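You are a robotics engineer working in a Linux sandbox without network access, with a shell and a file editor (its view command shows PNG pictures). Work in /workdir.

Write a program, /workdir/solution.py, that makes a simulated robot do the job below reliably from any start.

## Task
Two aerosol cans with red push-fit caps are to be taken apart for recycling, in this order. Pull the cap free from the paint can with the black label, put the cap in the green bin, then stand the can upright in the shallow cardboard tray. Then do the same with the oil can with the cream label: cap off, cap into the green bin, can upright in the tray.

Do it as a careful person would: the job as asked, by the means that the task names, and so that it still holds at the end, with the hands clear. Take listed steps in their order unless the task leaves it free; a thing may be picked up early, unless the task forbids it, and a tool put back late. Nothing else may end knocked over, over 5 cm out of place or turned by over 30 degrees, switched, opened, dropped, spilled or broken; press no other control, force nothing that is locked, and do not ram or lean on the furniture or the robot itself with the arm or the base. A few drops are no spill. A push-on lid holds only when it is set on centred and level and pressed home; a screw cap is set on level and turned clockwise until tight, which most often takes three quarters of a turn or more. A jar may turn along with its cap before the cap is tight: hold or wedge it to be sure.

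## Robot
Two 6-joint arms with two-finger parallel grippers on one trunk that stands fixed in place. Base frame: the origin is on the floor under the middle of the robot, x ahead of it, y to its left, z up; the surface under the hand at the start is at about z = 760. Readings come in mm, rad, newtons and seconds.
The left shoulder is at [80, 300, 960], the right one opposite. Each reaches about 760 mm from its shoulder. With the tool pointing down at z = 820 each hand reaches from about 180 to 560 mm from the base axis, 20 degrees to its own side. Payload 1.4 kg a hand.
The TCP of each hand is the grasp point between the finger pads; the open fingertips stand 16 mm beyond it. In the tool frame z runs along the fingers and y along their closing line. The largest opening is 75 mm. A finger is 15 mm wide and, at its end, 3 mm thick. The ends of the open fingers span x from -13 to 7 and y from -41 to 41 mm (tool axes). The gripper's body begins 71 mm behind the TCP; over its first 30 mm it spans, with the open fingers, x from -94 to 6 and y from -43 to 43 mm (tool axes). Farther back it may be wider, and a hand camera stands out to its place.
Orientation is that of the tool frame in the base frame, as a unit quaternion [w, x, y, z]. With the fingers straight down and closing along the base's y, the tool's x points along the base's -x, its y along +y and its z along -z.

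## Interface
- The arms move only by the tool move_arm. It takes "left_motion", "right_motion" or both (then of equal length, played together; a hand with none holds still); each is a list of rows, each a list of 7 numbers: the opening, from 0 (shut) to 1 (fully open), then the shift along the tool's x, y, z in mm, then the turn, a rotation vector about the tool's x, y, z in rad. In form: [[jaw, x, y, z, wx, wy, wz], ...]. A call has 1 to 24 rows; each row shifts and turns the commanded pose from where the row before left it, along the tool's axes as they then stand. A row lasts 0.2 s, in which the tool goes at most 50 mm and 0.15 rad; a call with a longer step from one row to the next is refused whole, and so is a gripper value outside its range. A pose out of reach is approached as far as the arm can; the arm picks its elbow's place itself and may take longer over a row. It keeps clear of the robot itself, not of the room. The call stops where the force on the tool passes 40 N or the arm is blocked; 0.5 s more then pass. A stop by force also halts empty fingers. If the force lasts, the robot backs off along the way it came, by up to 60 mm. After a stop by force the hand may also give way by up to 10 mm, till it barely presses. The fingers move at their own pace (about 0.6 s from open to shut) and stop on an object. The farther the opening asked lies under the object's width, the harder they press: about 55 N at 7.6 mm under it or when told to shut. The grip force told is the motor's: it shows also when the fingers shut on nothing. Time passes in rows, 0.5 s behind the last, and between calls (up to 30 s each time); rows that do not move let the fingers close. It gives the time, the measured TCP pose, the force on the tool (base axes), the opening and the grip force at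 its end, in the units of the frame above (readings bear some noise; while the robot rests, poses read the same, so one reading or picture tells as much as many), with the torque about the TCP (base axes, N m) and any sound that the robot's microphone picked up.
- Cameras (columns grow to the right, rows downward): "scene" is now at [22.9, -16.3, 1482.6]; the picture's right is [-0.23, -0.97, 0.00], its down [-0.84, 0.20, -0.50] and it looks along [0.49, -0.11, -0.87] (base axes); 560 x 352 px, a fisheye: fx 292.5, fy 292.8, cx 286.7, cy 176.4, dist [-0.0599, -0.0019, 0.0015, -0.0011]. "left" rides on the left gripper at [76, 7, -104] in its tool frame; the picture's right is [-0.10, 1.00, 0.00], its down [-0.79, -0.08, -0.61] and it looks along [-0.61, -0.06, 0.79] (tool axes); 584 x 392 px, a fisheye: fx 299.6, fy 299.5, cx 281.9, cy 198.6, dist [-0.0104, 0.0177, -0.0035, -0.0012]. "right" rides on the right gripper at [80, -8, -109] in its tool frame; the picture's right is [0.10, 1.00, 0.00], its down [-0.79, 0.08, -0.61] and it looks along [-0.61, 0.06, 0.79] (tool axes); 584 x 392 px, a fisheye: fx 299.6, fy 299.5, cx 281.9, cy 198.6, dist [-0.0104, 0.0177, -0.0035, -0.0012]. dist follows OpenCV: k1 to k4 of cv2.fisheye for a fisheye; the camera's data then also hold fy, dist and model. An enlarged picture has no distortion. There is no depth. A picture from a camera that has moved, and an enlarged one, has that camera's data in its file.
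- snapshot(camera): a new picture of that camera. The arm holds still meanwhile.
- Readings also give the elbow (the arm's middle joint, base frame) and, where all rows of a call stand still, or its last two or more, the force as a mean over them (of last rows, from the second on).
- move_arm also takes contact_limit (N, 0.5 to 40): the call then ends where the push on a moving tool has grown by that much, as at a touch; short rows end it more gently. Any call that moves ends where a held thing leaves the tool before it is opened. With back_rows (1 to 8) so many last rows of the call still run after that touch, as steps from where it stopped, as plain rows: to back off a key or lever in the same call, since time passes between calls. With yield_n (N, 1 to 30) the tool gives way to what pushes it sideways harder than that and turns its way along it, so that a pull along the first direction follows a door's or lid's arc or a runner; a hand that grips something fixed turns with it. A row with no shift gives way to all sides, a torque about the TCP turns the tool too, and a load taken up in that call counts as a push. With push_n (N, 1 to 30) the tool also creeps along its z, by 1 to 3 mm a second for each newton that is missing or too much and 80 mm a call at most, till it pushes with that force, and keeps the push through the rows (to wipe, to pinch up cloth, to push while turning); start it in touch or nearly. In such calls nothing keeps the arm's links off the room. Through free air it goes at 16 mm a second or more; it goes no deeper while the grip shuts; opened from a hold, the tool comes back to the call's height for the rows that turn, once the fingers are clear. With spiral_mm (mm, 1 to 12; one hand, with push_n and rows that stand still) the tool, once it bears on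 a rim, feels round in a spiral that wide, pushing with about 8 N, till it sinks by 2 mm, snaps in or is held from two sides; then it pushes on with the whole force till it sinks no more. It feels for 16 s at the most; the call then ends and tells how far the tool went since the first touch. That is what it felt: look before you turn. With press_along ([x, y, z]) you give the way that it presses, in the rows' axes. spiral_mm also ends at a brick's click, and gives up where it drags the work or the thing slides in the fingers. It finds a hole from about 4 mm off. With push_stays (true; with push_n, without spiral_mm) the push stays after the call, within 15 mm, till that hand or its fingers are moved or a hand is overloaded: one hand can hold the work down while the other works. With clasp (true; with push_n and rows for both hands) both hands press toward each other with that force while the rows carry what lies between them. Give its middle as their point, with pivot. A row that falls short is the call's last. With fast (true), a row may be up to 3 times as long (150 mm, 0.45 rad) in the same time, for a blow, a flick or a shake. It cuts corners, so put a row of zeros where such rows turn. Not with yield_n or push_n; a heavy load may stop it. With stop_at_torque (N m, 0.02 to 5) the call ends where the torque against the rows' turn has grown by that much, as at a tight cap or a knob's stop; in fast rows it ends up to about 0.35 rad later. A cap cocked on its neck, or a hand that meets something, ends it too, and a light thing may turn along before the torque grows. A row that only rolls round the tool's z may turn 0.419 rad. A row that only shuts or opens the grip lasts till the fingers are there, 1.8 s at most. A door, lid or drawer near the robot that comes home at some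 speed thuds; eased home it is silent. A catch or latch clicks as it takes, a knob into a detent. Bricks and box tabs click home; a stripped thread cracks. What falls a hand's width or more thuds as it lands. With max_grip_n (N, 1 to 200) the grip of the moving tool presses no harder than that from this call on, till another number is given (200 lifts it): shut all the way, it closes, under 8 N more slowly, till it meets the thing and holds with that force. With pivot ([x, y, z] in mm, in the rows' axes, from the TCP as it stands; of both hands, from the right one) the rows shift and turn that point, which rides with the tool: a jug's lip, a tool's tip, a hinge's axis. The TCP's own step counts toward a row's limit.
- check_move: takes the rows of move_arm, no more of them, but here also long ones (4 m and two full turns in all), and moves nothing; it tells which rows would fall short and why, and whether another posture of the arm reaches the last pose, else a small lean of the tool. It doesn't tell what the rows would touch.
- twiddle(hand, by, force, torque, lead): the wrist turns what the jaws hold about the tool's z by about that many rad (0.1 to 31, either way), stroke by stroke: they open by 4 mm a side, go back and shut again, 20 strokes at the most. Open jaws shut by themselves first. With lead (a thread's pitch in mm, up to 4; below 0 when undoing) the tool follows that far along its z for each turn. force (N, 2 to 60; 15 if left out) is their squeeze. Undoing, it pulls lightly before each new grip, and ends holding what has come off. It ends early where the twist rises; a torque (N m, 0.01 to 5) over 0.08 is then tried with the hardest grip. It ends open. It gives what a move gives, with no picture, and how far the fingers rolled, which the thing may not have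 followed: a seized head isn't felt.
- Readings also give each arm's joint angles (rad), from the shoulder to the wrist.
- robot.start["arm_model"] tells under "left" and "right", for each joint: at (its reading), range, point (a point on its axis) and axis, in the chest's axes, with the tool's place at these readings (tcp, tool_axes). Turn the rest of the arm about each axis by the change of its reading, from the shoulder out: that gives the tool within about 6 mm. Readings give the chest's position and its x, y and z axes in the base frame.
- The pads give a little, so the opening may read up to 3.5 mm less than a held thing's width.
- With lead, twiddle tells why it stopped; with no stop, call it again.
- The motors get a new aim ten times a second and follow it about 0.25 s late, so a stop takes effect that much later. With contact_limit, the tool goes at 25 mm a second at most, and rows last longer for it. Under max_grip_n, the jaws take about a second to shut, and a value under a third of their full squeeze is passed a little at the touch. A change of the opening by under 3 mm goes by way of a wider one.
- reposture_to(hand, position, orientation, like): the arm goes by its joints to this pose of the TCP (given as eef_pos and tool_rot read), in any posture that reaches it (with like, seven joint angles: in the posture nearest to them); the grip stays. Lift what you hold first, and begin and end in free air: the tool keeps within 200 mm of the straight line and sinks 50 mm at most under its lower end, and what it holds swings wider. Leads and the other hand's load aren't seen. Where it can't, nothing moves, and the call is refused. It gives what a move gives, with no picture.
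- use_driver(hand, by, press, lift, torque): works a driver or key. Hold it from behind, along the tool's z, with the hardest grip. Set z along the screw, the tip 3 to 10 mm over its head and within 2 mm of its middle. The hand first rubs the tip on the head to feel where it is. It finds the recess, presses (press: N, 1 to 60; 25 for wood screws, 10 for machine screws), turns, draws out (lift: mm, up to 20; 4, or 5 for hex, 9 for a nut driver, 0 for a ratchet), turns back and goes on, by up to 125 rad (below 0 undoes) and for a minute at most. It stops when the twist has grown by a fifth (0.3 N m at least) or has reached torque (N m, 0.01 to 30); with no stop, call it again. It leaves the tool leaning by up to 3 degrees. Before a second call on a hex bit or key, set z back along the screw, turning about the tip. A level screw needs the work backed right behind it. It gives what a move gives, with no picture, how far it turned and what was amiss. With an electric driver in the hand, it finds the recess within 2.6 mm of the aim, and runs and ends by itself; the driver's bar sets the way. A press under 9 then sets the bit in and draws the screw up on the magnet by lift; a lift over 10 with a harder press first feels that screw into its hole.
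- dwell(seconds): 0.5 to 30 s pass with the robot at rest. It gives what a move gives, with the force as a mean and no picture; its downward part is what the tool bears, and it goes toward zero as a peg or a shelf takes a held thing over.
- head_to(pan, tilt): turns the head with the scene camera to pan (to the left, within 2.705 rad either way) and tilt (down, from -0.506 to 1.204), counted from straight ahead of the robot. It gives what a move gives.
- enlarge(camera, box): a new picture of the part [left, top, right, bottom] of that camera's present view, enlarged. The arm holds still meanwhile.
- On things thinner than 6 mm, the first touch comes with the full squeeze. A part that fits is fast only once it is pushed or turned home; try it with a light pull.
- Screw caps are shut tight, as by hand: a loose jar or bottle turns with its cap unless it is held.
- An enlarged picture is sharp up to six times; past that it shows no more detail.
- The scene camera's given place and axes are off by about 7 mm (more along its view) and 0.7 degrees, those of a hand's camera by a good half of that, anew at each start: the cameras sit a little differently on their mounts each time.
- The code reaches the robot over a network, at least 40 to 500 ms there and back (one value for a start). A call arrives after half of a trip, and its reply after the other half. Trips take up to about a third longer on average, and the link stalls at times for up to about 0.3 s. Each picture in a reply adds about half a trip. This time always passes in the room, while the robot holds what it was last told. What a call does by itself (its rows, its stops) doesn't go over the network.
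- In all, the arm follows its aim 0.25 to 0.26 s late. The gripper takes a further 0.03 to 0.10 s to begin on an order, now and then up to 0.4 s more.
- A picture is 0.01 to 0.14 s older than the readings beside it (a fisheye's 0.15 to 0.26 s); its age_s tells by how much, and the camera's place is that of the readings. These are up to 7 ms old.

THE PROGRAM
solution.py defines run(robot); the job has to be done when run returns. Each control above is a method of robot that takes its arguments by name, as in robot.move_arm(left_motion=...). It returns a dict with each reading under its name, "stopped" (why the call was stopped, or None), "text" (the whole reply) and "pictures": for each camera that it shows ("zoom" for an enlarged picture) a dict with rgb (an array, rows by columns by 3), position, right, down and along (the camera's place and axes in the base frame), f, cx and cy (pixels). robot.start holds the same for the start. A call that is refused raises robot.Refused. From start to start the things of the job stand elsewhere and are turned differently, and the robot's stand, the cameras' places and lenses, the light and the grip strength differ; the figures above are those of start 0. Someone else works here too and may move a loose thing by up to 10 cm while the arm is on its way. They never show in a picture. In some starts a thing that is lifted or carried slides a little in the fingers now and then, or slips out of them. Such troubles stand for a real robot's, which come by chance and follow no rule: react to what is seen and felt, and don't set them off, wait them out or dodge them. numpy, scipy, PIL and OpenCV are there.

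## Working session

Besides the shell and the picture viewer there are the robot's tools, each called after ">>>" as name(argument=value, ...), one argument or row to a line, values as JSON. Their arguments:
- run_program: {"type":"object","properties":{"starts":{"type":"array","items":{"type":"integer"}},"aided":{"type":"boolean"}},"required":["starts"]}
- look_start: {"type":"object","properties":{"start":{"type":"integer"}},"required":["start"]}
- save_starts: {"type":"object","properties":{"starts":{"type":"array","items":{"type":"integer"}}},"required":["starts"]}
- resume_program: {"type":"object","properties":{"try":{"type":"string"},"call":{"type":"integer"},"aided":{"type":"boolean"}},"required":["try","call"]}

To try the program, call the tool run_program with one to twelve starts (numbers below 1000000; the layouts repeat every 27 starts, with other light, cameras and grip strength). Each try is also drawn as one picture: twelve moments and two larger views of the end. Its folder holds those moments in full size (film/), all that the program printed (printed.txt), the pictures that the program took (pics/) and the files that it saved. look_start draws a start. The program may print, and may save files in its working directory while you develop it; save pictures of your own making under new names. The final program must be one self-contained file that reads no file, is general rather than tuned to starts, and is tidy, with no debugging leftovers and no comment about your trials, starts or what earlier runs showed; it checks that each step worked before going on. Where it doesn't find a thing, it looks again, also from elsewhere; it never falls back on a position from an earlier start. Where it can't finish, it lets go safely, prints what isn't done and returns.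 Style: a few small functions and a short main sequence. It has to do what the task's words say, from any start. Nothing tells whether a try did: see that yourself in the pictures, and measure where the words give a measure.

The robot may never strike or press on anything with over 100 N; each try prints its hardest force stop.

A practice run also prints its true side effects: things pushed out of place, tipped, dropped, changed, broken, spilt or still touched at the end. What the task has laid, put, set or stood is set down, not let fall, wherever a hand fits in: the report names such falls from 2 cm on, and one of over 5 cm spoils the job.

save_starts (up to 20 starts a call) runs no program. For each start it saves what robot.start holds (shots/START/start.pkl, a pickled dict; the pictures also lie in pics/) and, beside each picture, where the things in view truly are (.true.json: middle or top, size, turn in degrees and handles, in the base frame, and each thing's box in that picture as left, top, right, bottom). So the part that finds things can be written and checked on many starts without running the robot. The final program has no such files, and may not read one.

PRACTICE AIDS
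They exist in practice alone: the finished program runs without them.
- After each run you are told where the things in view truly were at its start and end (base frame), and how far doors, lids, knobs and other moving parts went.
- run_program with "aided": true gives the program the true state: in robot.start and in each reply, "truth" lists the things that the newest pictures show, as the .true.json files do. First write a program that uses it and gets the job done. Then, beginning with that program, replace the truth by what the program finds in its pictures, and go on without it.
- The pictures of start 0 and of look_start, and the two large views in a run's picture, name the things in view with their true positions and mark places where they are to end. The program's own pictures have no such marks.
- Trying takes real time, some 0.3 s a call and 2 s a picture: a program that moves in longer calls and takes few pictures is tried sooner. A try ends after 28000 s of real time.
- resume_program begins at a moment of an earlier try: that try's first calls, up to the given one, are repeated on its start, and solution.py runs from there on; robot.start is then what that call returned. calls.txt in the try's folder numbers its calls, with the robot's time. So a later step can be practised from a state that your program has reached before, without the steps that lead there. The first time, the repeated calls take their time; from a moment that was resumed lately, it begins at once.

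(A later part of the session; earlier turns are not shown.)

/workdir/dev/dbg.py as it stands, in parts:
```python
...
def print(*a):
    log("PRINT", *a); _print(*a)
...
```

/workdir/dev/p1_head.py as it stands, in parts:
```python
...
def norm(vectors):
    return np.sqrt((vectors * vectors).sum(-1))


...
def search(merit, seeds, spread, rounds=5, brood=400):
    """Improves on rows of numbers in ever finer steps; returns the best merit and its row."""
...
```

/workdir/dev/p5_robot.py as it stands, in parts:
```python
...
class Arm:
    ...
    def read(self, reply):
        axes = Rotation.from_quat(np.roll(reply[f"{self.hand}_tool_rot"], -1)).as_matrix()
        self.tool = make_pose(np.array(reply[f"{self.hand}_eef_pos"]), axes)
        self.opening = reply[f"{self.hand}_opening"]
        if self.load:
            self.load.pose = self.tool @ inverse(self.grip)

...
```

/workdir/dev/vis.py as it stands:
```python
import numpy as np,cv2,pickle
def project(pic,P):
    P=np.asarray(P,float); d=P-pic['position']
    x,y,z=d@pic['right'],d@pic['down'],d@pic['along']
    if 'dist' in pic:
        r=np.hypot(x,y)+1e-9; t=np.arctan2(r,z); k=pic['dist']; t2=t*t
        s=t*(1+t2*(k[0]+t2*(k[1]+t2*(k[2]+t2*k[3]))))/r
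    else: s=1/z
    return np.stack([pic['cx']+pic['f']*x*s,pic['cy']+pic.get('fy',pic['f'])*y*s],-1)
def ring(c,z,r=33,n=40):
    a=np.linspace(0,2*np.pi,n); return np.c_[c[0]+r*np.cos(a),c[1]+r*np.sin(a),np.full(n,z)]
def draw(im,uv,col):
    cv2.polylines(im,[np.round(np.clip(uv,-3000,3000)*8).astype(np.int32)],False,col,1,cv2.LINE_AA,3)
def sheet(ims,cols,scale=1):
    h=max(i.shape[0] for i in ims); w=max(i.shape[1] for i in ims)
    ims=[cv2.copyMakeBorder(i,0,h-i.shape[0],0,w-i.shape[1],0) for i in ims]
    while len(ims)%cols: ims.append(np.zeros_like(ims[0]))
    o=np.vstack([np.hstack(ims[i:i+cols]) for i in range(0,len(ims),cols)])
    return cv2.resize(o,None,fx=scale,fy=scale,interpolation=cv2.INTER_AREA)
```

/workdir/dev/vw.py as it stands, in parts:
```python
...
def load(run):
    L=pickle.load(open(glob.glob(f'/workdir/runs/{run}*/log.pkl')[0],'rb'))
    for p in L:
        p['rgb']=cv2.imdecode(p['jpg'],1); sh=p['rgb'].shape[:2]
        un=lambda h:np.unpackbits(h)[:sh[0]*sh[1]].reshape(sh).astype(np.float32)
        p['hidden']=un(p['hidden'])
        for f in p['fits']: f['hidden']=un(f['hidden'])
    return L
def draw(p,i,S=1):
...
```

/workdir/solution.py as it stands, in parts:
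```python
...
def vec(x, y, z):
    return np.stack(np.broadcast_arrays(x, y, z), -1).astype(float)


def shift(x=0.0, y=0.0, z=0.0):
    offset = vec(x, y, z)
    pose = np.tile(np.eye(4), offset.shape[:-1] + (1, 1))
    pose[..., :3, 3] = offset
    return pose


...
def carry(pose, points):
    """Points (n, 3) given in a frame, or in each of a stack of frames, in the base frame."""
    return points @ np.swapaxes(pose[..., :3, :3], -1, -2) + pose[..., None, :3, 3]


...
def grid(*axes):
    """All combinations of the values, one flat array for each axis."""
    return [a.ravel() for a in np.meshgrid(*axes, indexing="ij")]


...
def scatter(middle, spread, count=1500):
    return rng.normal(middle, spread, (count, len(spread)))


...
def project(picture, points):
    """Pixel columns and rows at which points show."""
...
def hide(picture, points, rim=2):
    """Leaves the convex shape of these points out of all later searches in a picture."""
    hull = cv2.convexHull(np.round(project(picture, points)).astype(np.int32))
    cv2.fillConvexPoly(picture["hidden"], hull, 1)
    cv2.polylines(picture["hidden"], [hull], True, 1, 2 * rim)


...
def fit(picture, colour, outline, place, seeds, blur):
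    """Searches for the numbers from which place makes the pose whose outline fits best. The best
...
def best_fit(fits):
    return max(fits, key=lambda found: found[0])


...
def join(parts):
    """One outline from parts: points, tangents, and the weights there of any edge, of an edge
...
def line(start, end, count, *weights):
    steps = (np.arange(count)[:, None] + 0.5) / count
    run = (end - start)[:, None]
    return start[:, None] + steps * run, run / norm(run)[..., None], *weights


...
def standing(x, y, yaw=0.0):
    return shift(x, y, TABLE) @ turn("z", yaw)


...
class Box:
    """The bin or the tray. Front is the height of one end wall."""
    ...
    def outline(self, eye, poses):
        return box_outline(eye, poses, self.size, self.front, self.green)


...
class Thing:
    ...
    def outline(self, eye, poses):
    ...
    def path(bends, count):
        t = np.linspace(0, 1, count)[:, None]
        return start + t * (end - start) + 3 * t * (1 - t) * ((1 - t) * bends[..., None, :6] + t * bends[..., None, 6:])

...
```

View /workdir/pics/a.png

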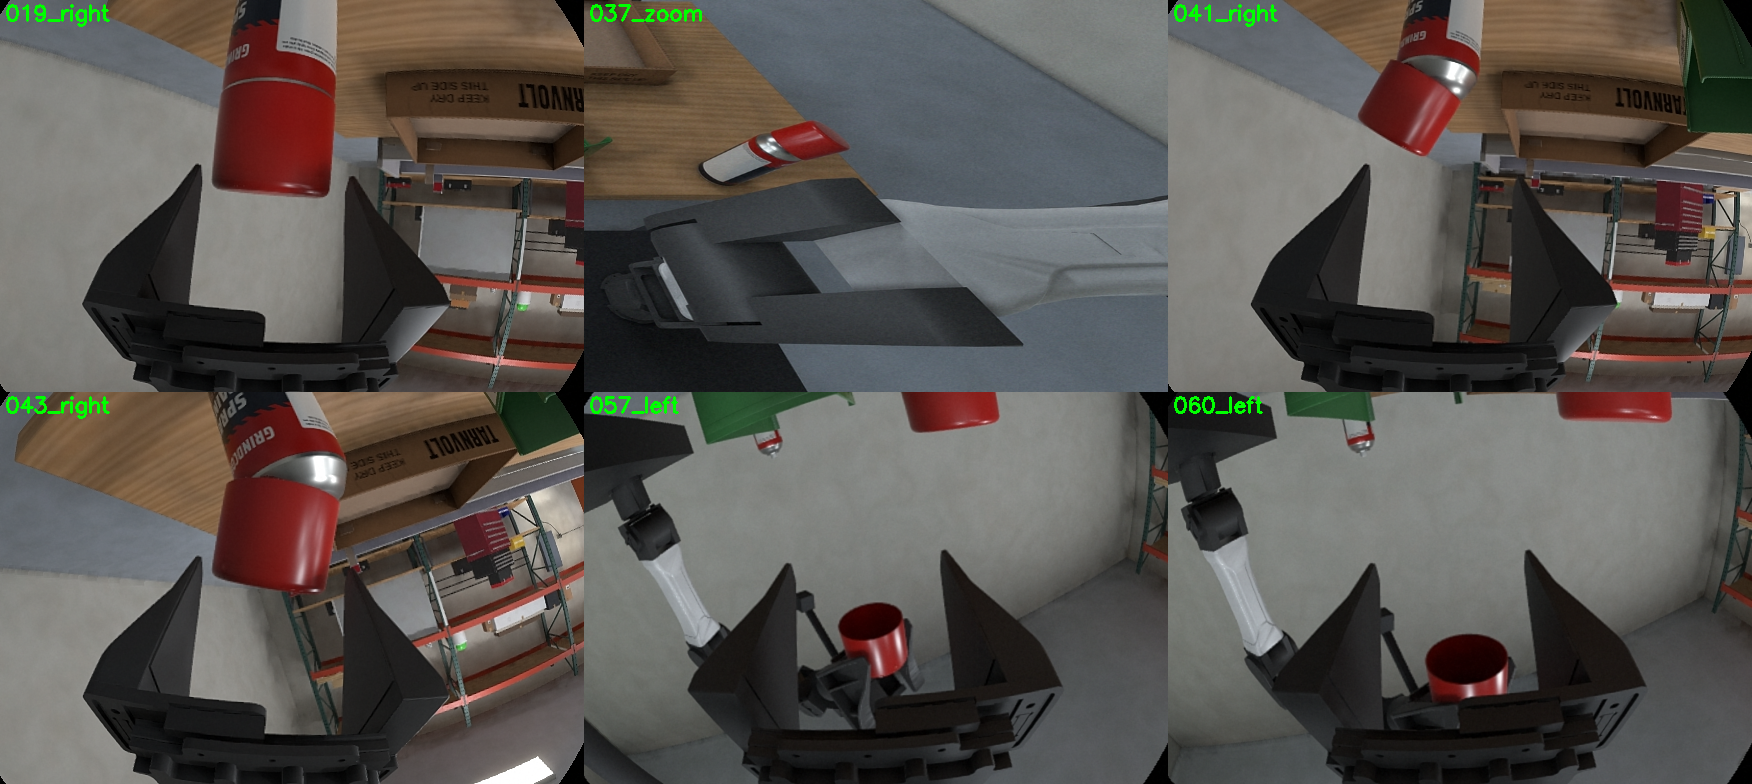

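```bash
cd /workdir/dev && cat > t_sag.py <<'E'
import re,glob,numpy as np,collections
num=lambda s:[float(v) for v in re.findall(r'-?\d+\.?\d*',s)]
lift=collections.defaultdict(list); empty=[]; trav=collections.defaultdict(list)
for f in sorted(glob.glob('/workdir/runs/0[12]*/out.txt')):
    if int(f.split('/')[3][:3])<17: continue
    L=open(f).read().split('\n'); held={'l':None,'r':None}; g=None; prev=None
    for i,l in enumerate(L):
        m=re.match(r'\s*[\d.]+ grasp (\w)\w+ (\w+) can \[.*?\]p(-?\d+) \[(.*?)\]p(-?\d+)',l)
        if m: g=(m[1],m[2],int(m[5]),num(m[4])[2]); continue
        if 'pull_cap' in l or 'set_down' in l or 'hand_over' in l or 'PRINT' in l: held={'l':None,'r':None}; g=None if 'PRINT' in l or 'set_down' in l or 'pull' in l else g
        m=re.match(r'\s*[\d.]+\s+mv (\w) (\d+) \[(.*?)\] off \[(.*?)\] \[(.*?)\] F \[(.*?)\] op ([\d.]+)',l)
        if not m: continue
        h,n,pos,off,rot,F,op=m[1],int(m[2]),num(m[3]),num(m[4]),num(m[5]),num(m[6]),float(m[7])
        d=np.array(pos[:2])-[60,300 if h=='l' else -300]; d/=np.linalg.norm(d); droop=-(rot[1]*d[0]-rot[0]*d[1])
        if n==1 and 60<op<70 and g and g[0]==h and g[3]>140: held[h]=(g,0); continue
        if held[h] and op>60 and op<70:
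            gg,k=held[h]; held[h]=(gg,k+1)
            (lift if k==0 else trav)[(gg[1],gg[2])].append((off[2],droop,F[2]))
        elif op>74 and n>=8: empty.append((off[2],droop,F[2]))
np.set_printoptions(precision=1,suppress=True)
for name,D in (('lift',lift),('travel',trav)):
    for k in sorted(D):
        a=np.array(D[k]); print(name,k,len(a),'z',np.percentile(a[:,0],[0,50,100]),'droop',np.percentile(a[:,1],[0,50,100]),'F',np.percentile(a[:,2],[0,50,100]))
a=np.array(empty); print('empty',len(a),'z',np.percentile(a[:,0],[0,1,50,95,99,100]),'droop',np.percentile(a[:,1],[0,1,50,95,99,100]),'F',np.percentile(a[:,2],[0,5,50,95,100]))
E
python t_sag.py
```

```text
lift ('oil', 20) 4 z [30.4 65.  81.1] droop [5.7 7.  8.8] F [-6. -4.  0.]
lift ('oil', 30) 3 z [33.4 36.7 45.5] droop [6.2 6.2 6.6] F [-6. -6. -5.]
lift ('oil', 40) 28 z [21.6 31.3 42. ] droop [4.7 5.6 6.1] F [-7. -6. -4.]
lift ('oil', 50) 3 z [17.3 19.1 23.3] droop [3.8 4.1 4.6] F [-6. -6. -5.]
lift ('paint', 20) 4 z [36.8 42.8 43.2] droop [7.2 7.7 7.8] F [-7.  -6.5 -6. ]
lift ('paint', 30) 7 z [37.5 41.7 53.4] droop [7.1 7.3 7.7] F [-8. -7. -6.]
lift ('paint', 40) 38 z [28.8 33.8 54.5] droop [5.9 6.5 8.6] F [-8. -7. -4.]
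lift ('paint', 50) 10 z [11.5 24.7 28.4] droop [3.6 5.3 5.6] F [-7. -6. -5.]
lift ('paint', 60) 1 z [10.5 10.5 10.5] droop [2.9 2.9 2.9] F [-6. -6. -6.]
travel ('oil', 20) 7 z [30.  36.1 48.3] droop [4.8 6.4 7.8] F [-6. -3. -1.]
travel ('oil', 30) 4 z [18.8 22.2 29. ] droop [4.1 4.2 4.9] F [-6.  -4.5 -2. ]
travel ('oil', 40) 33 z [12.4 19.9 37.8] droop [3.2 4.3 6.3] F [-6. -5.  0.]
travel ('oil', 50) 4 z [ 8.6 10.8 13.7] droop [3.2 3.6 3.7] F [-6.  -1.5 -1. ]
travel ('paint', 20) 7 z [21.4 37.7 52.4] droop [4.5 7.  8.5] F [-7. -7. -2.]
travel ('paint', 30) 6 z [24.9 35.2 37.1] droop [5.6 6.4 7.7] F [-7. -6. -2.]
travel ('paint', 40) 43 z [ 6.9 22.8 41.7] droop [-0.5  5.3  9.5] F [-8. -6.  0.]
travel ('paint', 50) 10 z [12.8 18.4 22.8] droop [3.9 4.5 5.1] F [-8. -6. -4.]
travel ('paint', 60) 1 z [13.6 13.6 13.6] droop [4.4 4.4 4.4] F [-2. -2. -2.]
empty 2226 z [-16.   -9.    0.4   7.2  10.3  25.6] droop [-1.9 -1.1  0.2  1.   1.5  3.3] F [-6. -3. -1.  2.  4.]
```

```bash
cd /workdir/runs && ls 027_start1091/pics | grep scene.png | tr '\n' ' '; echo; ls 027_start1087/pics | grep -E "png" | tr '\n' ' '; echo; grep -l "tray is not where" 0[12]*/printed.txt | tr '\n' ' '; echo; cat 0[12]*/out.txt 2>/dev/null | grep -c "scene tray"; cd ../dev; python - <<'E'
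import re,glob,numpy as np
rows=[]
for f in sorted(glob.glob('/workdir/runs/0[12]*/out.txt')):
    if int(f.split('/')[3][:3])<20: continue
    L=open(f).read().split('\n'); last=None
    for i,l in enumerate(L):
        m=re.search(r'scene tray/ ([\d.]+) \[(.*?)\]',l)
        if m:
            v=[float(x) for x in m[2].split()]
            if i+1<len(L) and (' stand ' in L[i+1] or 'tray is not' in L[i+1]) and last: rows.append((float(m[1]),last[0],np.hypot(v[0]-last[1][0],v[1]-last[1][1])))
            if float(m[1])>=.35: last=(float(m[1]),v)
a=np.array(rows); print(len(a)); print(np.percentile(a,[0,2,10,50,90,98,100],axis=0).round(2))
E
```

```text
000_scene.png 011_scene.png 101_scene.png 107_scene.png 112_scene.png 136_scene.png 212_scene.png 232_scene.png 
000_left.png 000_right.png 000_scene.png 011_scene.png 012_zoom.png 014_zoom.png 018_left.png 029_scene.png 030_zoom.png 031_zoom.png 035_left.png 039_left.png 045_left.png 058_right.png 061_right.png 076_left.png 094_left.png 101_left.png 104_left.png 125_scene.png 146_scene.png 147_zoom.png 148_zoom.png 150_left.png 153_left.png 163_right.png 166_right.png 179_left.png 196_left.png 202_left.png 205_left.png 220_scene.png 226_scene.png 227_zoom.png 231_scene.png 249_scene.png 250_zoom.png 251_zoom.png 
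022_start19/printed.txt 025_start18/printed.txt 027_start1087/printed.txt 027_start1091/printed.txt 
747
107
[[ 0.37  0.38  0.1 ]
 [ 0.39  0.4   0.2 ]
 [ 0.42  0.43  0.66]
 [ 0.51  0.52  7.12]
 [ 0.63  0.6  17.88]
 [ 0.7   0.64 24.2 ]
 [ 0.71  0.67 28.57]]
```

```bash
cd /workdir/runs && python - <<'E'
import cv2,numpy as np
n=['027_start1091/pics/011_scene','027_start1091/pics/101_scene','027_start1091/pics/107_scene','027_start1087/pics/146_scene','027_start1087/pics/220_scene','027_start1087/pics/226_scene']
ims=[cv2.imread(k+'.png') for k in n]
for im,k in zip(ims,n): cv2.putText(im,k[9:13]+k[-10:],(5,20),0,.7,(0,255,0),2)
cv2.imwrite('/workdir/pics/a.png',np.vstack([np.hstack(ims[:3]),np.hstack(ims[3:])]))
E
grep -B3 -A3 "tray is not" 022_start19/out.txt 025_start18/out.txt | cut -c1-170
```

```text
022_start19/out.txt- 181.9    mv l 20 [  66.6  595.1 1085.7] off [-0.5 -0.2  0.5] [-0.1  0.2  0.2] F [-0. -1. -2.] op 74.9
022_start19/out.txt- 187.7    mv r 17 [683.6 -78.3 999.7] off [11.4  5.3 41. ] [ 2.4 -6.6 -0.2] F [-3. -2. -4.] op 64.4
022_start19/out.txt- 190.1   fit 11 scene tray/ 0.39 [800.6  36.9   0.8]
022_start19/out.txt: 190.1 PRINT the tray is not where it was
022_start19/out.txt- 192.4 withdraw left
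022_start19/out.txt- 193.9    mv l 4 [  66.4  595.4 1086.4] off [-0.3 -0.1 -0.1] [ 0.  -0.   0.1] F [ 0. -1. -1.] op 74.9
022_start19/out.txt- 193.9 withdraw right
--
025_start18/out.txt- 244.1    mv l 19 [  67.8  594.1 1086. ] off [-1.7  0.8  0.2] [-0.2  0.1  0.5] F [ 0. -1. -2.] op 75.0
025_start18/out.txt- 249.7    mv r 16 [ 498.1 -304.6 1009.9] off [16.3 -3.4 26.1] [-0.5 -5.7  0.1] F [-3.  0. -5.] op 64.2
025_start18/out.txt- 253.5    mv r 16 [ 541.6 -526.7  984.9] off [ 16.1 -10.2  33.5] [-2.8 -6.2 -0.3] F [-0.  0. -4.] op 64.2
025_start18/out.txt: 256.2 PRINT the tray is not where it was
025_start18/out.txt- 258.3 withdraw left
025_start18/out.txt- 259.8    mv l 4 [  68.1  594.2 1086.7] off [-0.3  0.  -0.1] [0.1 0.  0.2] F [ 0.  0. -1.] op 75.0
025_start18/out.txt- 259.8 withdraw right
```

View /workdir/pics/a.png

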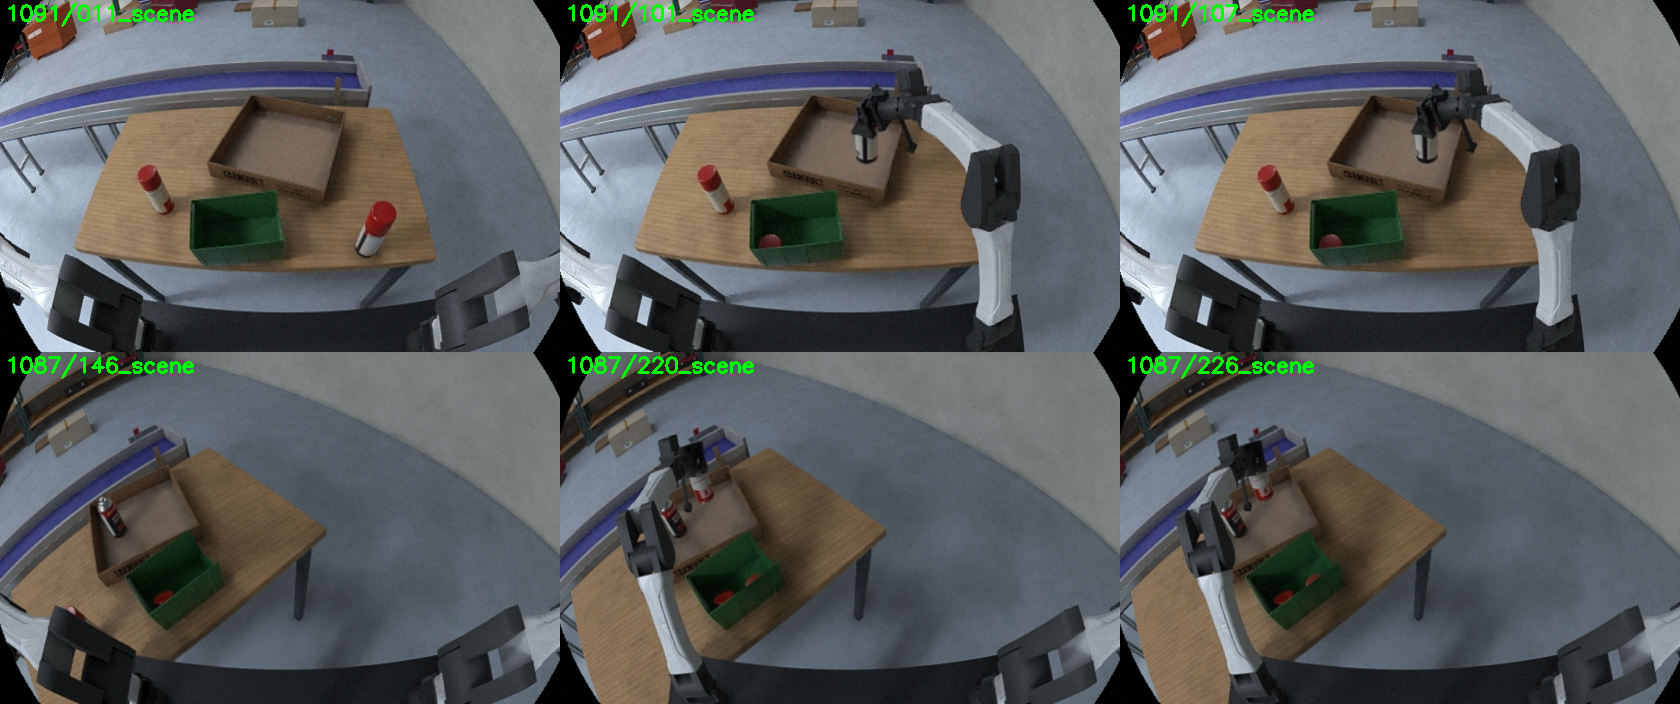

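```bash
cd /workdir/dev && cat > t_tray.py <<'E'
import sys; sys.path.insert(0,'/workdir')
from vw import *
import solution as S, os
tray=S.Box("tray",(385,385,72),72,7,False)
def lifted(x,y,yaw,z): return S.shift(z=z)@S.standing(x,y,yaw)
runs=sorted(d.split('/')[3] for d in glob.glob('/workdir/runs/02[2-6]*/log.pkl'))[int(sys.argv[1])::2]
out=[]
for r in runs:
    L=load(r+'/')if 0 else pickle.load(open(f'/workdir/runs/{r}/log.pkl','rb'))
    for i,p in enumerate(L):
        fs=[f for f in p['fits'] if f['name'].startswith('tray')]
        if not fs: continue
        p['rgb']=cv2.imdecode(p['jpg'],1); sh=p['rgb'].shape[:2]
        f=max(fs,key=lambda f:f['score']); pic=dict(p,hidden=np.unpackbits(f['hidden'])[:sh[0]*sh[1]].reshape(sh).astype(np.float32))
        n=f['numbers']
        a=S.fit(pic,'dark',tray.outline,S.standing,S.scatter(n,[12,12,.04]),2.5)
        b=S.fit(pic,'dark',tray.outline,lifted,S.scatter([*n,0],[12,12,.04,8]),2.5)
        # the belief is off by 60 mm along a wall: what does the narrow search say?
        m=n+[60*np.cos(n[2]),60*np.sin(n[2]),0]
        c=S.fit(pic,'dark',tray.outline,lifted,S.scatter([*m,0],[12,12,.04,8]),2.5)
        out.append((r,i,a[0],b[0],b[2][3],np.hypot(*(b[2][:2]-n[:2])),c[0],np.hypot(*(c[2][:2]-n[:2]))))
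pickle.dump(out,open(f'tray{sys.argv[1]}.pkl','wb'))
E
export OMP_NUM_THREADS=1 OPENBLAS_NUM_THREADS=1; time (python t_tray.py 0 & python t_tray.py 1; wait); python - <<'E'
import pickle,numpy as np
o=pickle.load(open('/workdir/dev/tray0.pkl','rb'))+pickle.load(open('/workdir/dev/tray1.pkl','rb'))
a=np.array([x[2:] for x in o]); np.set_printoptions(precision=2,suppress=True)
print(len(a)); print(np.percentile(a,[0,1,5,25,50,75,95,100],axis=0))
for x in sorted(o,key=lambda x:x[2])[:12]: print(x[0],x[1],np.array(x[2:]))
w=a[:,5]>15; print('stuck',w.sum(),np.percentile(a[w,4],[5,50,90,99,100]))
E
```

```text
197
[[  0.07   0.07 -11.43   0.05   0.04   0.47]
 [  0.36   0.36 -10.78   0.19   0.23   0.89]
 [  0.41   0.42  -7.44   0.44   0.24   1.35]
 [  0.48   0.49  -2.49   1.71   0.41   6.31]
 [  0.53   0.54   0.42   4.19   0.5   10.69]
 [  0.58   0.59   5.23   6.02   0.57  33.49]
 [  0.63   0.65   9.18   9.97   0.63  64.08]
 [  0.71   0.73  11.62  13.53   0.69  85.9 ]]
025_start18 19 [ 0.07  0.07  5.43  1.45  0.04 48.25]
025_start18 12 [ 0.33  0.35 -3.77  1.86  0.13 67.16]
025_start18 14 [ 0.36  0.36 -0.96  0.91  0.24 56.23]
026_start564 23 [ 0.37  0.43 10.53 10.83  0.3  85.9 ]
022_start19 15 [ 0.37  0.4  -9.08  8.79  0.35 76.  ]
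022_start19 0 [ 0.38  0.42 -8.31  7.36  0.39 36.96]
022_start19 26 [ 0.38  0.39 -3.51  3.17  0.33 78.4 ]
022_start19 12 [ 0.39  0.4  -6.96  4.77  0.46 59.47]
022_start19 11 [ 0.39  0.4  -6.04  4.66  0.47 60.85]
022_start19 14 [ 0.4   0.4  -6.63  3.06  0.46 59.86]
026_start558 23 [ 0.42  0.42  3.14  2.08  0.39 28.29]
022_start7 29 [ 0.42  0.42 -1.76  1.5   0.28 58.58]
stuck 77 [0.23 0.33 0.45 0.55 0.6 ]
real	1m34.707s
user	2m50.158s
sys	0m8.569s
```

```bash
cd /workdir/runs && python - <<'E'
import cv2,numpy as np
n=['027_start1087/pics/011_scene','027_start1087/pics/018_left','027_start1087/pics/029_scene']
ims=[cv2.resize(cv2.imread(k+'.png'),(584,380)) for k in n]
for im,k in zip(ims,n): cv2.putText(im,k[9:13]+k[-10:],(5,20),0,.7,(0,255,0),2)
cv2.imwrite('/workdir/pics/a.png',np.hstack(ims))
E
```

```text
(no output)
```

View /workdir/pics/a.png

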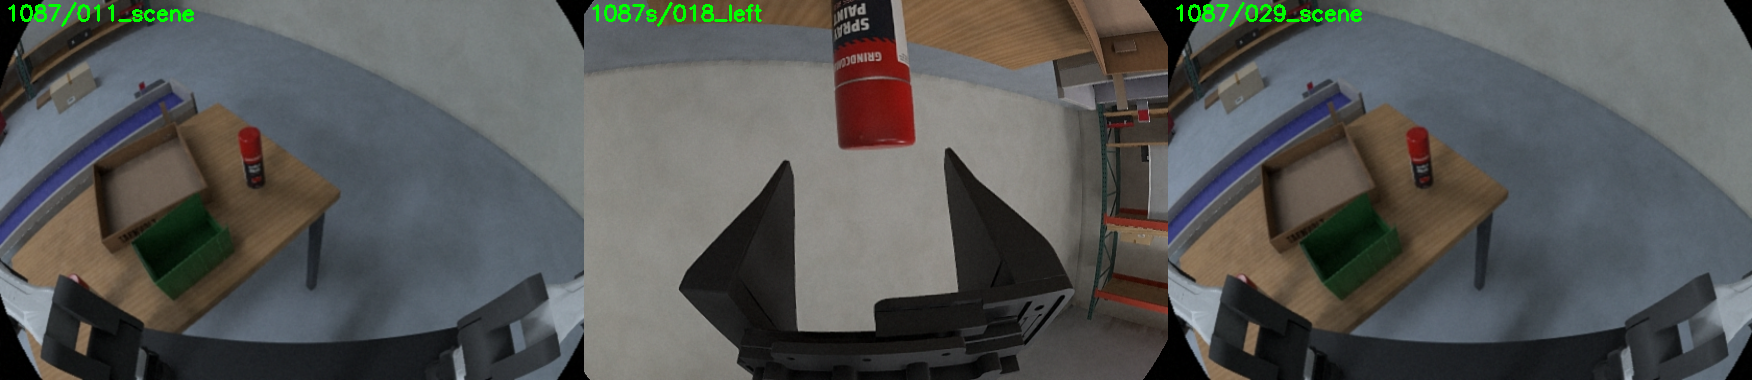

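```bash
cd /workdir/dev && cat > t_tray2.py <<'E'
import sys; sys.path.insert(0,'/workdir')
from vw import *
import solution as S, time
tray=S.Box("tray",(385,385,72),72,7,False); rg=np.random.default_rng(1)
runs=sorted(d.split('/')[3] for d in glob.glob('/workdir/runs/02[2-6]*/log.pkl'))[int(sys.argv[1])::2]
def near(pic,m):
    return S.best_fit(S.fit(pic,'dark',tray.outline,S.standing,S.scatter(m,sp,c),b) for sp,c,b in (([12,12,.04],1500,2.5),([60,60,.15],6000,3)))
out=[]
for r in runs:
    L=pickle.load(open(f'/workdir/runs/{r}/log.pkl','rb'))
    for i,p in enumerate(L):
        fs=[f for f in p['fits'] if f['name'].startswith('tray')]
        if not fs: continue
        p['rgb']=cv2.imdecode(p['jpg'],1); sh=p['rgb'].shape[:2]
        f=max(fs,key=lambda f:f['score']); pic=dict(p,hidden=np.unpackbits(f['hidden'])[:sh[0]*sh[1]].reshape(sh).astype(np.float32))
        n=f['numbers']; t=time.time()
        a=near(pic,n); t=time.time()-t
        ang=rg.uniform(0,7); d=rg.uniform(50,100)
        b=near(pic,n+[d*np.cos(ang),d*np.sin(ang),rg.normal(0,.1)])
        hid=dict(pic,hidden=pic['hidden'].copy()); S.hide(hid,S.carry(S.standing(*n),S.vec(*S.grid([-200,0,200],[-200,0,200],[0,72]))),rim=4)
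        c=near(hid,n)
        out.append((r,i,a[0],np.hypot(*(a[2][:2]-n[:2])),b[0],np.hypot(*(b[2][:2]-n[:2])),c[0],t))
pickle.dump(out,open(f'tray{sys.argv[1]}.pkl','wb'))
E
cat > t_tray2s.py <<'E'
import pickle,numpy as np
o=pickle.load(open('/workdir/dev/tray0.pkl','rb'))+pickle.load(open('/workdir/dev/tray1.pkl','rb'))
a=np.array([x[2:] for x in o]); np.set_printoptions(precision=2,suppress=True)
print(len(a)); print(np.percentile(a,[0,1,5,25,50,75,95,99,100],axis=0))
for x in o:
    if x[3]>12 or x[5]>15: print(x[0],x[1],np.array(x[2:]))
E
export OMP_NUM_THREADS=1 OPENBLAS_NUM_THREADS=1; time (python t_tray2.py 0 & python t_tray2.py 1; wait); python t_tray2s.py
```

```text
197
[[ 0.13  0.01  0.13  0.03  0.01  0.64]
 [ 0.36  0.03  0.36  0.04  0.02  0.66]
 [ 0.41  0.07  0.42  0.06  0.06  0.68]
 [ 0.48  0.18  0.48  0.19  0.13  0.71]
 [ 0.53  0.27  0.53  0.34  0.22  0.75]
 [ 0.58  0.44  0.58  0.55  0.24  0.79]
 [ 0.63  1.12  0.63  1.99  0.35  0.86]
 [ 0.7   3.71  0.7  62.44  0.36  0.92]
 [ 0.71 61.84  0.71 69.06  0.36  0.95]]
022_start19 11 [ 0.39  3.65  0.45 69.06  0.19  0.74]
022_start19 14 [ 0.4   0.14  0.44 65.69  0.2   0.76]
025_start18 19 [ 0.13 61.84  0.13 62.3   0.02  0.85]
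real	3m48.304s
user	6m44.080s
sys	0m23.121s
```

```bash
cd /workdir/dev && cat > t_tray3.py <<'E'
import sys; sys.path.insert(0,'/workdir')
from vw import *
import solution as S
tray=S.Box("tray",(385,385,72),72,7,False); ims=[]
for r,i in (('022_start19',0),('022_start19',14),('025_start18',19),('025_start18',12)):
    p=load(r)[i]; f=max([f for f in p['fits'] if f['name'].startswith('tray')],key=lambda f:f['score']); pic=dict(p,hidden=f['hidden'])
    b=S.best_fit(S.fit(pic,'dark',tray.outline,S.standing,S.scatter(f['numbers'],[80,80,.15],6000),3) for _ in range(4))
    o=tray.outline(pic['position'],b[1][None]); print(r,i,f['numbers'],f['score'],b[2],b[0],[t['centre'] for t in p['truth'] or [] if 'tray' in t['name']])
    p['fits']=[f,dict(name='wide',score=b[0],uv=S.project(pic,o[0])[0])]
    p['rgb']=(p['rgb']*(1-.4*f['hidden'][...,None])).astype(np.uint8)
    im=draw(p,i,4); c=np.clip(f['uv'].mean(0)*4-[450,300],0,[560*4-900,352*4-600]).astype(int); ims.append(im[c[1]:c[1]+600,c[0]:c[0]+900])
cv2.imwrite('/workdir/pics/a.png',np.vstack([np.hstack(ims[:2]),np.hstack(ims[2:])]))
E
python t_tray3.py
```

```text
022_start19 0 [ 7.79117103e+02  4.74419703e+01 -7.62062946e-03] 0.3791713593451677 [ 7.79363225e+02  4.76163661e+01 -8.70594526e-03] 0.3769477882518813 [[790.0, 46.0, 796.0]]
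022_start19 14 [8.04808761e+02 3.55540885e+01 1.34447936e-02] 0.39997749415434014 [ 8.70315986e+02  3.65991359e+01 -2.20350912e-03] 0.4431967793170265 [[790.0, 46.0, 796.0]]
025_start18 19 [ 517.3358662  -394.35804133    0.94583948] 0.06469479545731725 [ 500.2087497  -335.10931888    1.27949935] 0.13419910980542835 [[830.0, 25.0, 796.0]]
025_start18 12 [ 586.31017678 -230.51581154    0.7950832 ] 0.3374438185259263 [ 581.29333568 -229.94022082    0.8154914 ] 0.340967901047215 [[830.0, 25.0, 796.0]]
```

View /workdir/pics/a.png

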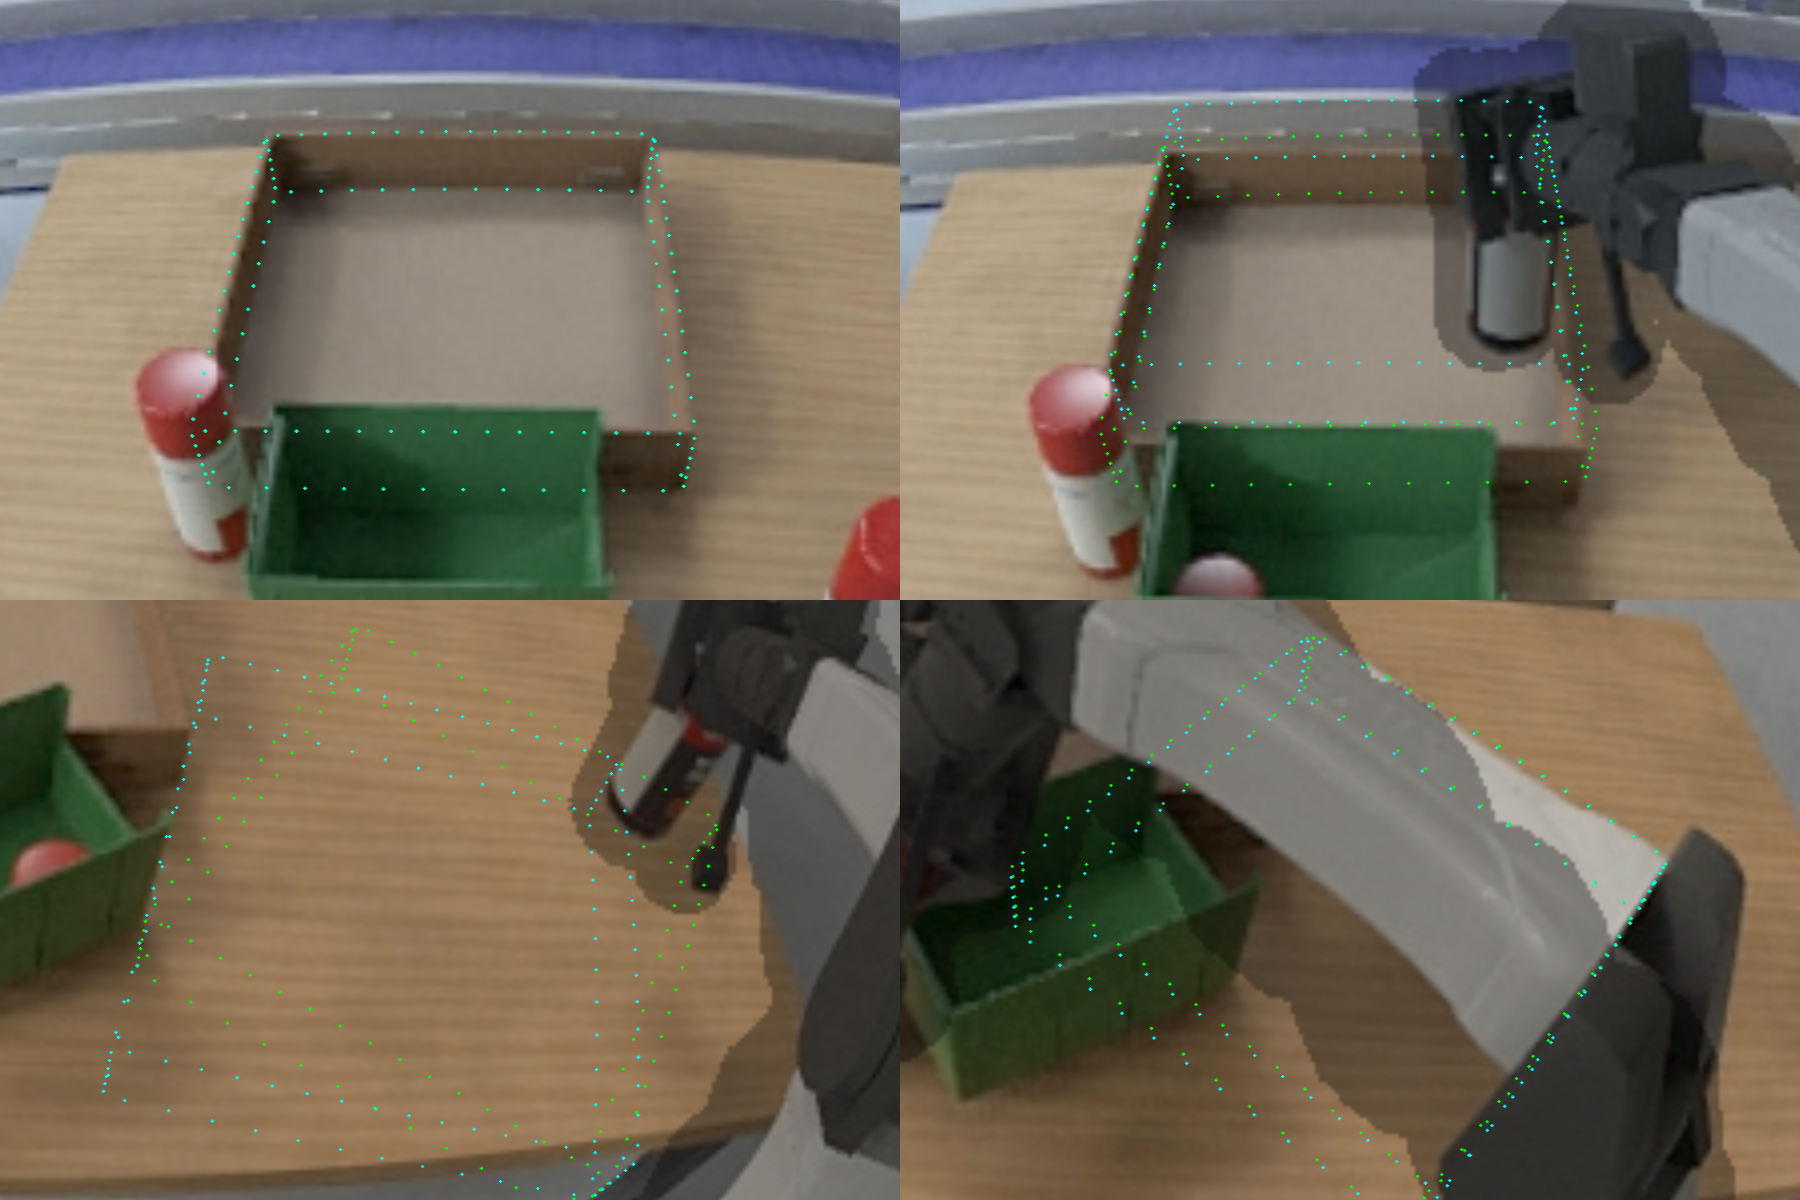

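```bash
cd /workdir/dev && cat > t_tray4.py <<'E'
import sys; sys.path.insert(0,'/workdir')
from vw import *
import solution as S, time
from solution import carry,line,join
rg=np.random.default_rng(1)
def mk(w,a=1.0):
    def outline(eye,poses,size=(385,385,72)):
        corners = np.array([[1, -1, 1], [1, 1, 1], [-1, 1, 1], [-1, -1, 1]]) * size * [0.5, 0.5, 1]
        rim = carry(poses, corners - np.sign(corners) * [2, 2, 0])
        foot = carry(poses, corners * [1, 1, 0] - np.sign(corners) * [3, 3, 0])
        outer = np.cross(np.roll(rim, -1, 1) - rim, eye - rim)[..., 2:] < 0
        parts = []
        for i in range(4):
            j, near, side = (i + 1) % 4, outer[:, i], 1.0 * outer[:, i] - outer[:, i - 1]
            parts += [line(rim[:, i], rim[:, j], 16, a, 0, w*(1-2*near)),
                      line(foot[:, i], foot[:, j], 12, .7*a, 0, w*(2*near-1)),
                      line(rim[:, i], foot[:, i], 6, a*(0.3 + 0.5 * abs(side)), 0, w*side)]
        return join(parts)
    return outline
V=[(0,mk(0)),(1,mk(0)),(1,mk(.5)),(1,mk(1,.6))]
runs=sorted(d.split('/')[3] for d in glob.glob('/workdir/runs/02[2-6]*/log.pkl'))[int(sys.argv[1])::2]
out=[]
for r in runs:
    L=pickle.load(open(f'/workdir/runs/{r}/log.pkl','rb')); ref=None; k=0
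    for i,p in enumerate(L):
        bs=[f for f in p['fits'] if f['name'].startswith('green') and p['camera']=='scene']
        if bs: binp=max(bs,key=lambda f:f['score'])['pose']; binpos=p['position']
        fs=[f for f in p['fits'] if f['name'].startswith('tray')]
        if not fs: continue
        p['rgb']=cv2.imdecode(p['jpg'],1); sh=p['rgb'].shape[:2]
        f=max(fs,key=lambda f:f['score']); pic=dict(p,hidden=np.unpackbits(f['hidden'])[:sh[0]*sh[1]].reshape(sh).astype(np.float32))
        if ref is None: ref=(f['numbers'],p['position'],p['along'])
        if p['along']@ref[2]<.999: continue
        k+=1
        if k>2 and f['score']>.43: continue
        n=ref[0]+[*(p['position']-ref[1])[:2],0]
        masked=dict(pic,hidden=pic['hidden'].copy()); S.hide(masked,carry(S.shift(*(p['position']-binpos))@binp,S.vec(*S.grid([-117,0,117],[-75,75],[0,125]))),rim=1)
        row=[]
        for m,o in V:
            q=masked if m else pic
            a=S.fit(q,'dark',o,S.standing,S.scatter(n,[5,5,.02],400),1.5)
            # the best rival at least 30 mm off
            riv=[S.fit(q,'dark',o,S.standing,S.scatter(n+[d*np.cos(n[2]+t),d*np.sin(n[2]+t),0],[10,10,.02],300),1.5) for d in (65,) for t in np.arange(4)*np.pi/2]
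            b=max([x[0] for x in riv if np.hypot(*(x[2][:2]-n[:2]))>30] or [0])
            hid=dict(q,hidden=q['hidden'].copy()); S.hide(hid,carry(S.standing(*n),S.vec(*S.grid([-200,0,200],[-200,0,200],[0,72]))),rim=4)
            c=S.fit(hid,'dark',o,S.standing,S.scatter(n,[200,200,.5],5000),3)
            row.append((a[0],b,c[0],np.hypot(*(a[2][:2]-n[:2]))))
        out.append((r,i,row))
pickle.dump(out,open(f'tray{sys.argv[1]}.pkl','wb'))
E
cat > t_tray4s.py <<'E'
import pickle,numpy as np
o=pickle.load(open('/workdir/dev/tray0.pkl','rb'))+pickle.load(open('/workdir/dev/tray1.pkl','rb'))
a=np.array([x[2] for x in o]); np.set_printoptions(precision=2,suppress=True); print(a.shape)
for v in range(a.shape[1]):
    t,r,f,e=a[:,v].T; P=np.percentile
    print(v,'true',P(t,[0,2,5,25,50,100]),'rival/true',P(r/t,[50,90,98,100]),'false',P(f,[50,90,98,100]),'err',P(e,[50,90,100]))
for k in np.argsort(a[:,2,0])[:6]: print(o[k][:2],a[k,:,0],a[k,:,1])
E
export OMP_NUM_THREADS=1 OPENBLAS_NUM_THREADS=1; time (python t_tray4.py 0 & python t_tray4.py 1; wait); python t_tray4s.py
```

```text
(77, 4, 4)
0 true [0.02 0.25 0.38 0.47 0.53 0.71] rival/true [0.63 0.81 1.5  4.15] false [0.24 0.36 0.43 0.7 ] err [ 0.49  2.14 10.74]
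1 true [0.   0.26 0.45 0.53 0.57 0.71] rival/true [ 0.62  0.69  2.44 43.73] false [0.24 0.36 0.42 0.7 ] err [ 0.51  2.43 10.08]
2 true [0.   0.18 0.36 0.44 0.46 0.67] rival/true [0.62 0.72 3.93 8.78] false [0.18 0.24 0.33 0.63] err [1.36 3.55 8.63]
3 true [0.   0.12 0.28 0.35 0.4  0.66] rival/true [  0.62   0.73  22.74 553.04] false [0.13 0.2  0.25 0.58] err [2.57 4.78 8.44]
('025_start18', 12) [0.02 0.   0.   0.  ] [0.03 0.05 0.   0.03]
('025_start18', 19) [0.12 0.14 0.06 0.  ] [0.51 0.59 0.52 0.46]
('026_start564', 23) [0.36 0.38 0.3  0.24] [0.28 0.24 0.2  0.16]
('022_start7', 29) [0.42 0.47 0.32 0.24] [0.26 0.27 0.23 0.12]
('022_start6', 0) [0.44 0.47 0.37 0.29] [0.28 0.31 0.24 0.2 ]
('026_start564', 24) [0.42 0.44 0.37 0.32] [0.27 0.29 0.25 0.24]
real	4m21.396s
user	8m6.595s
sys	0m18.716s
```

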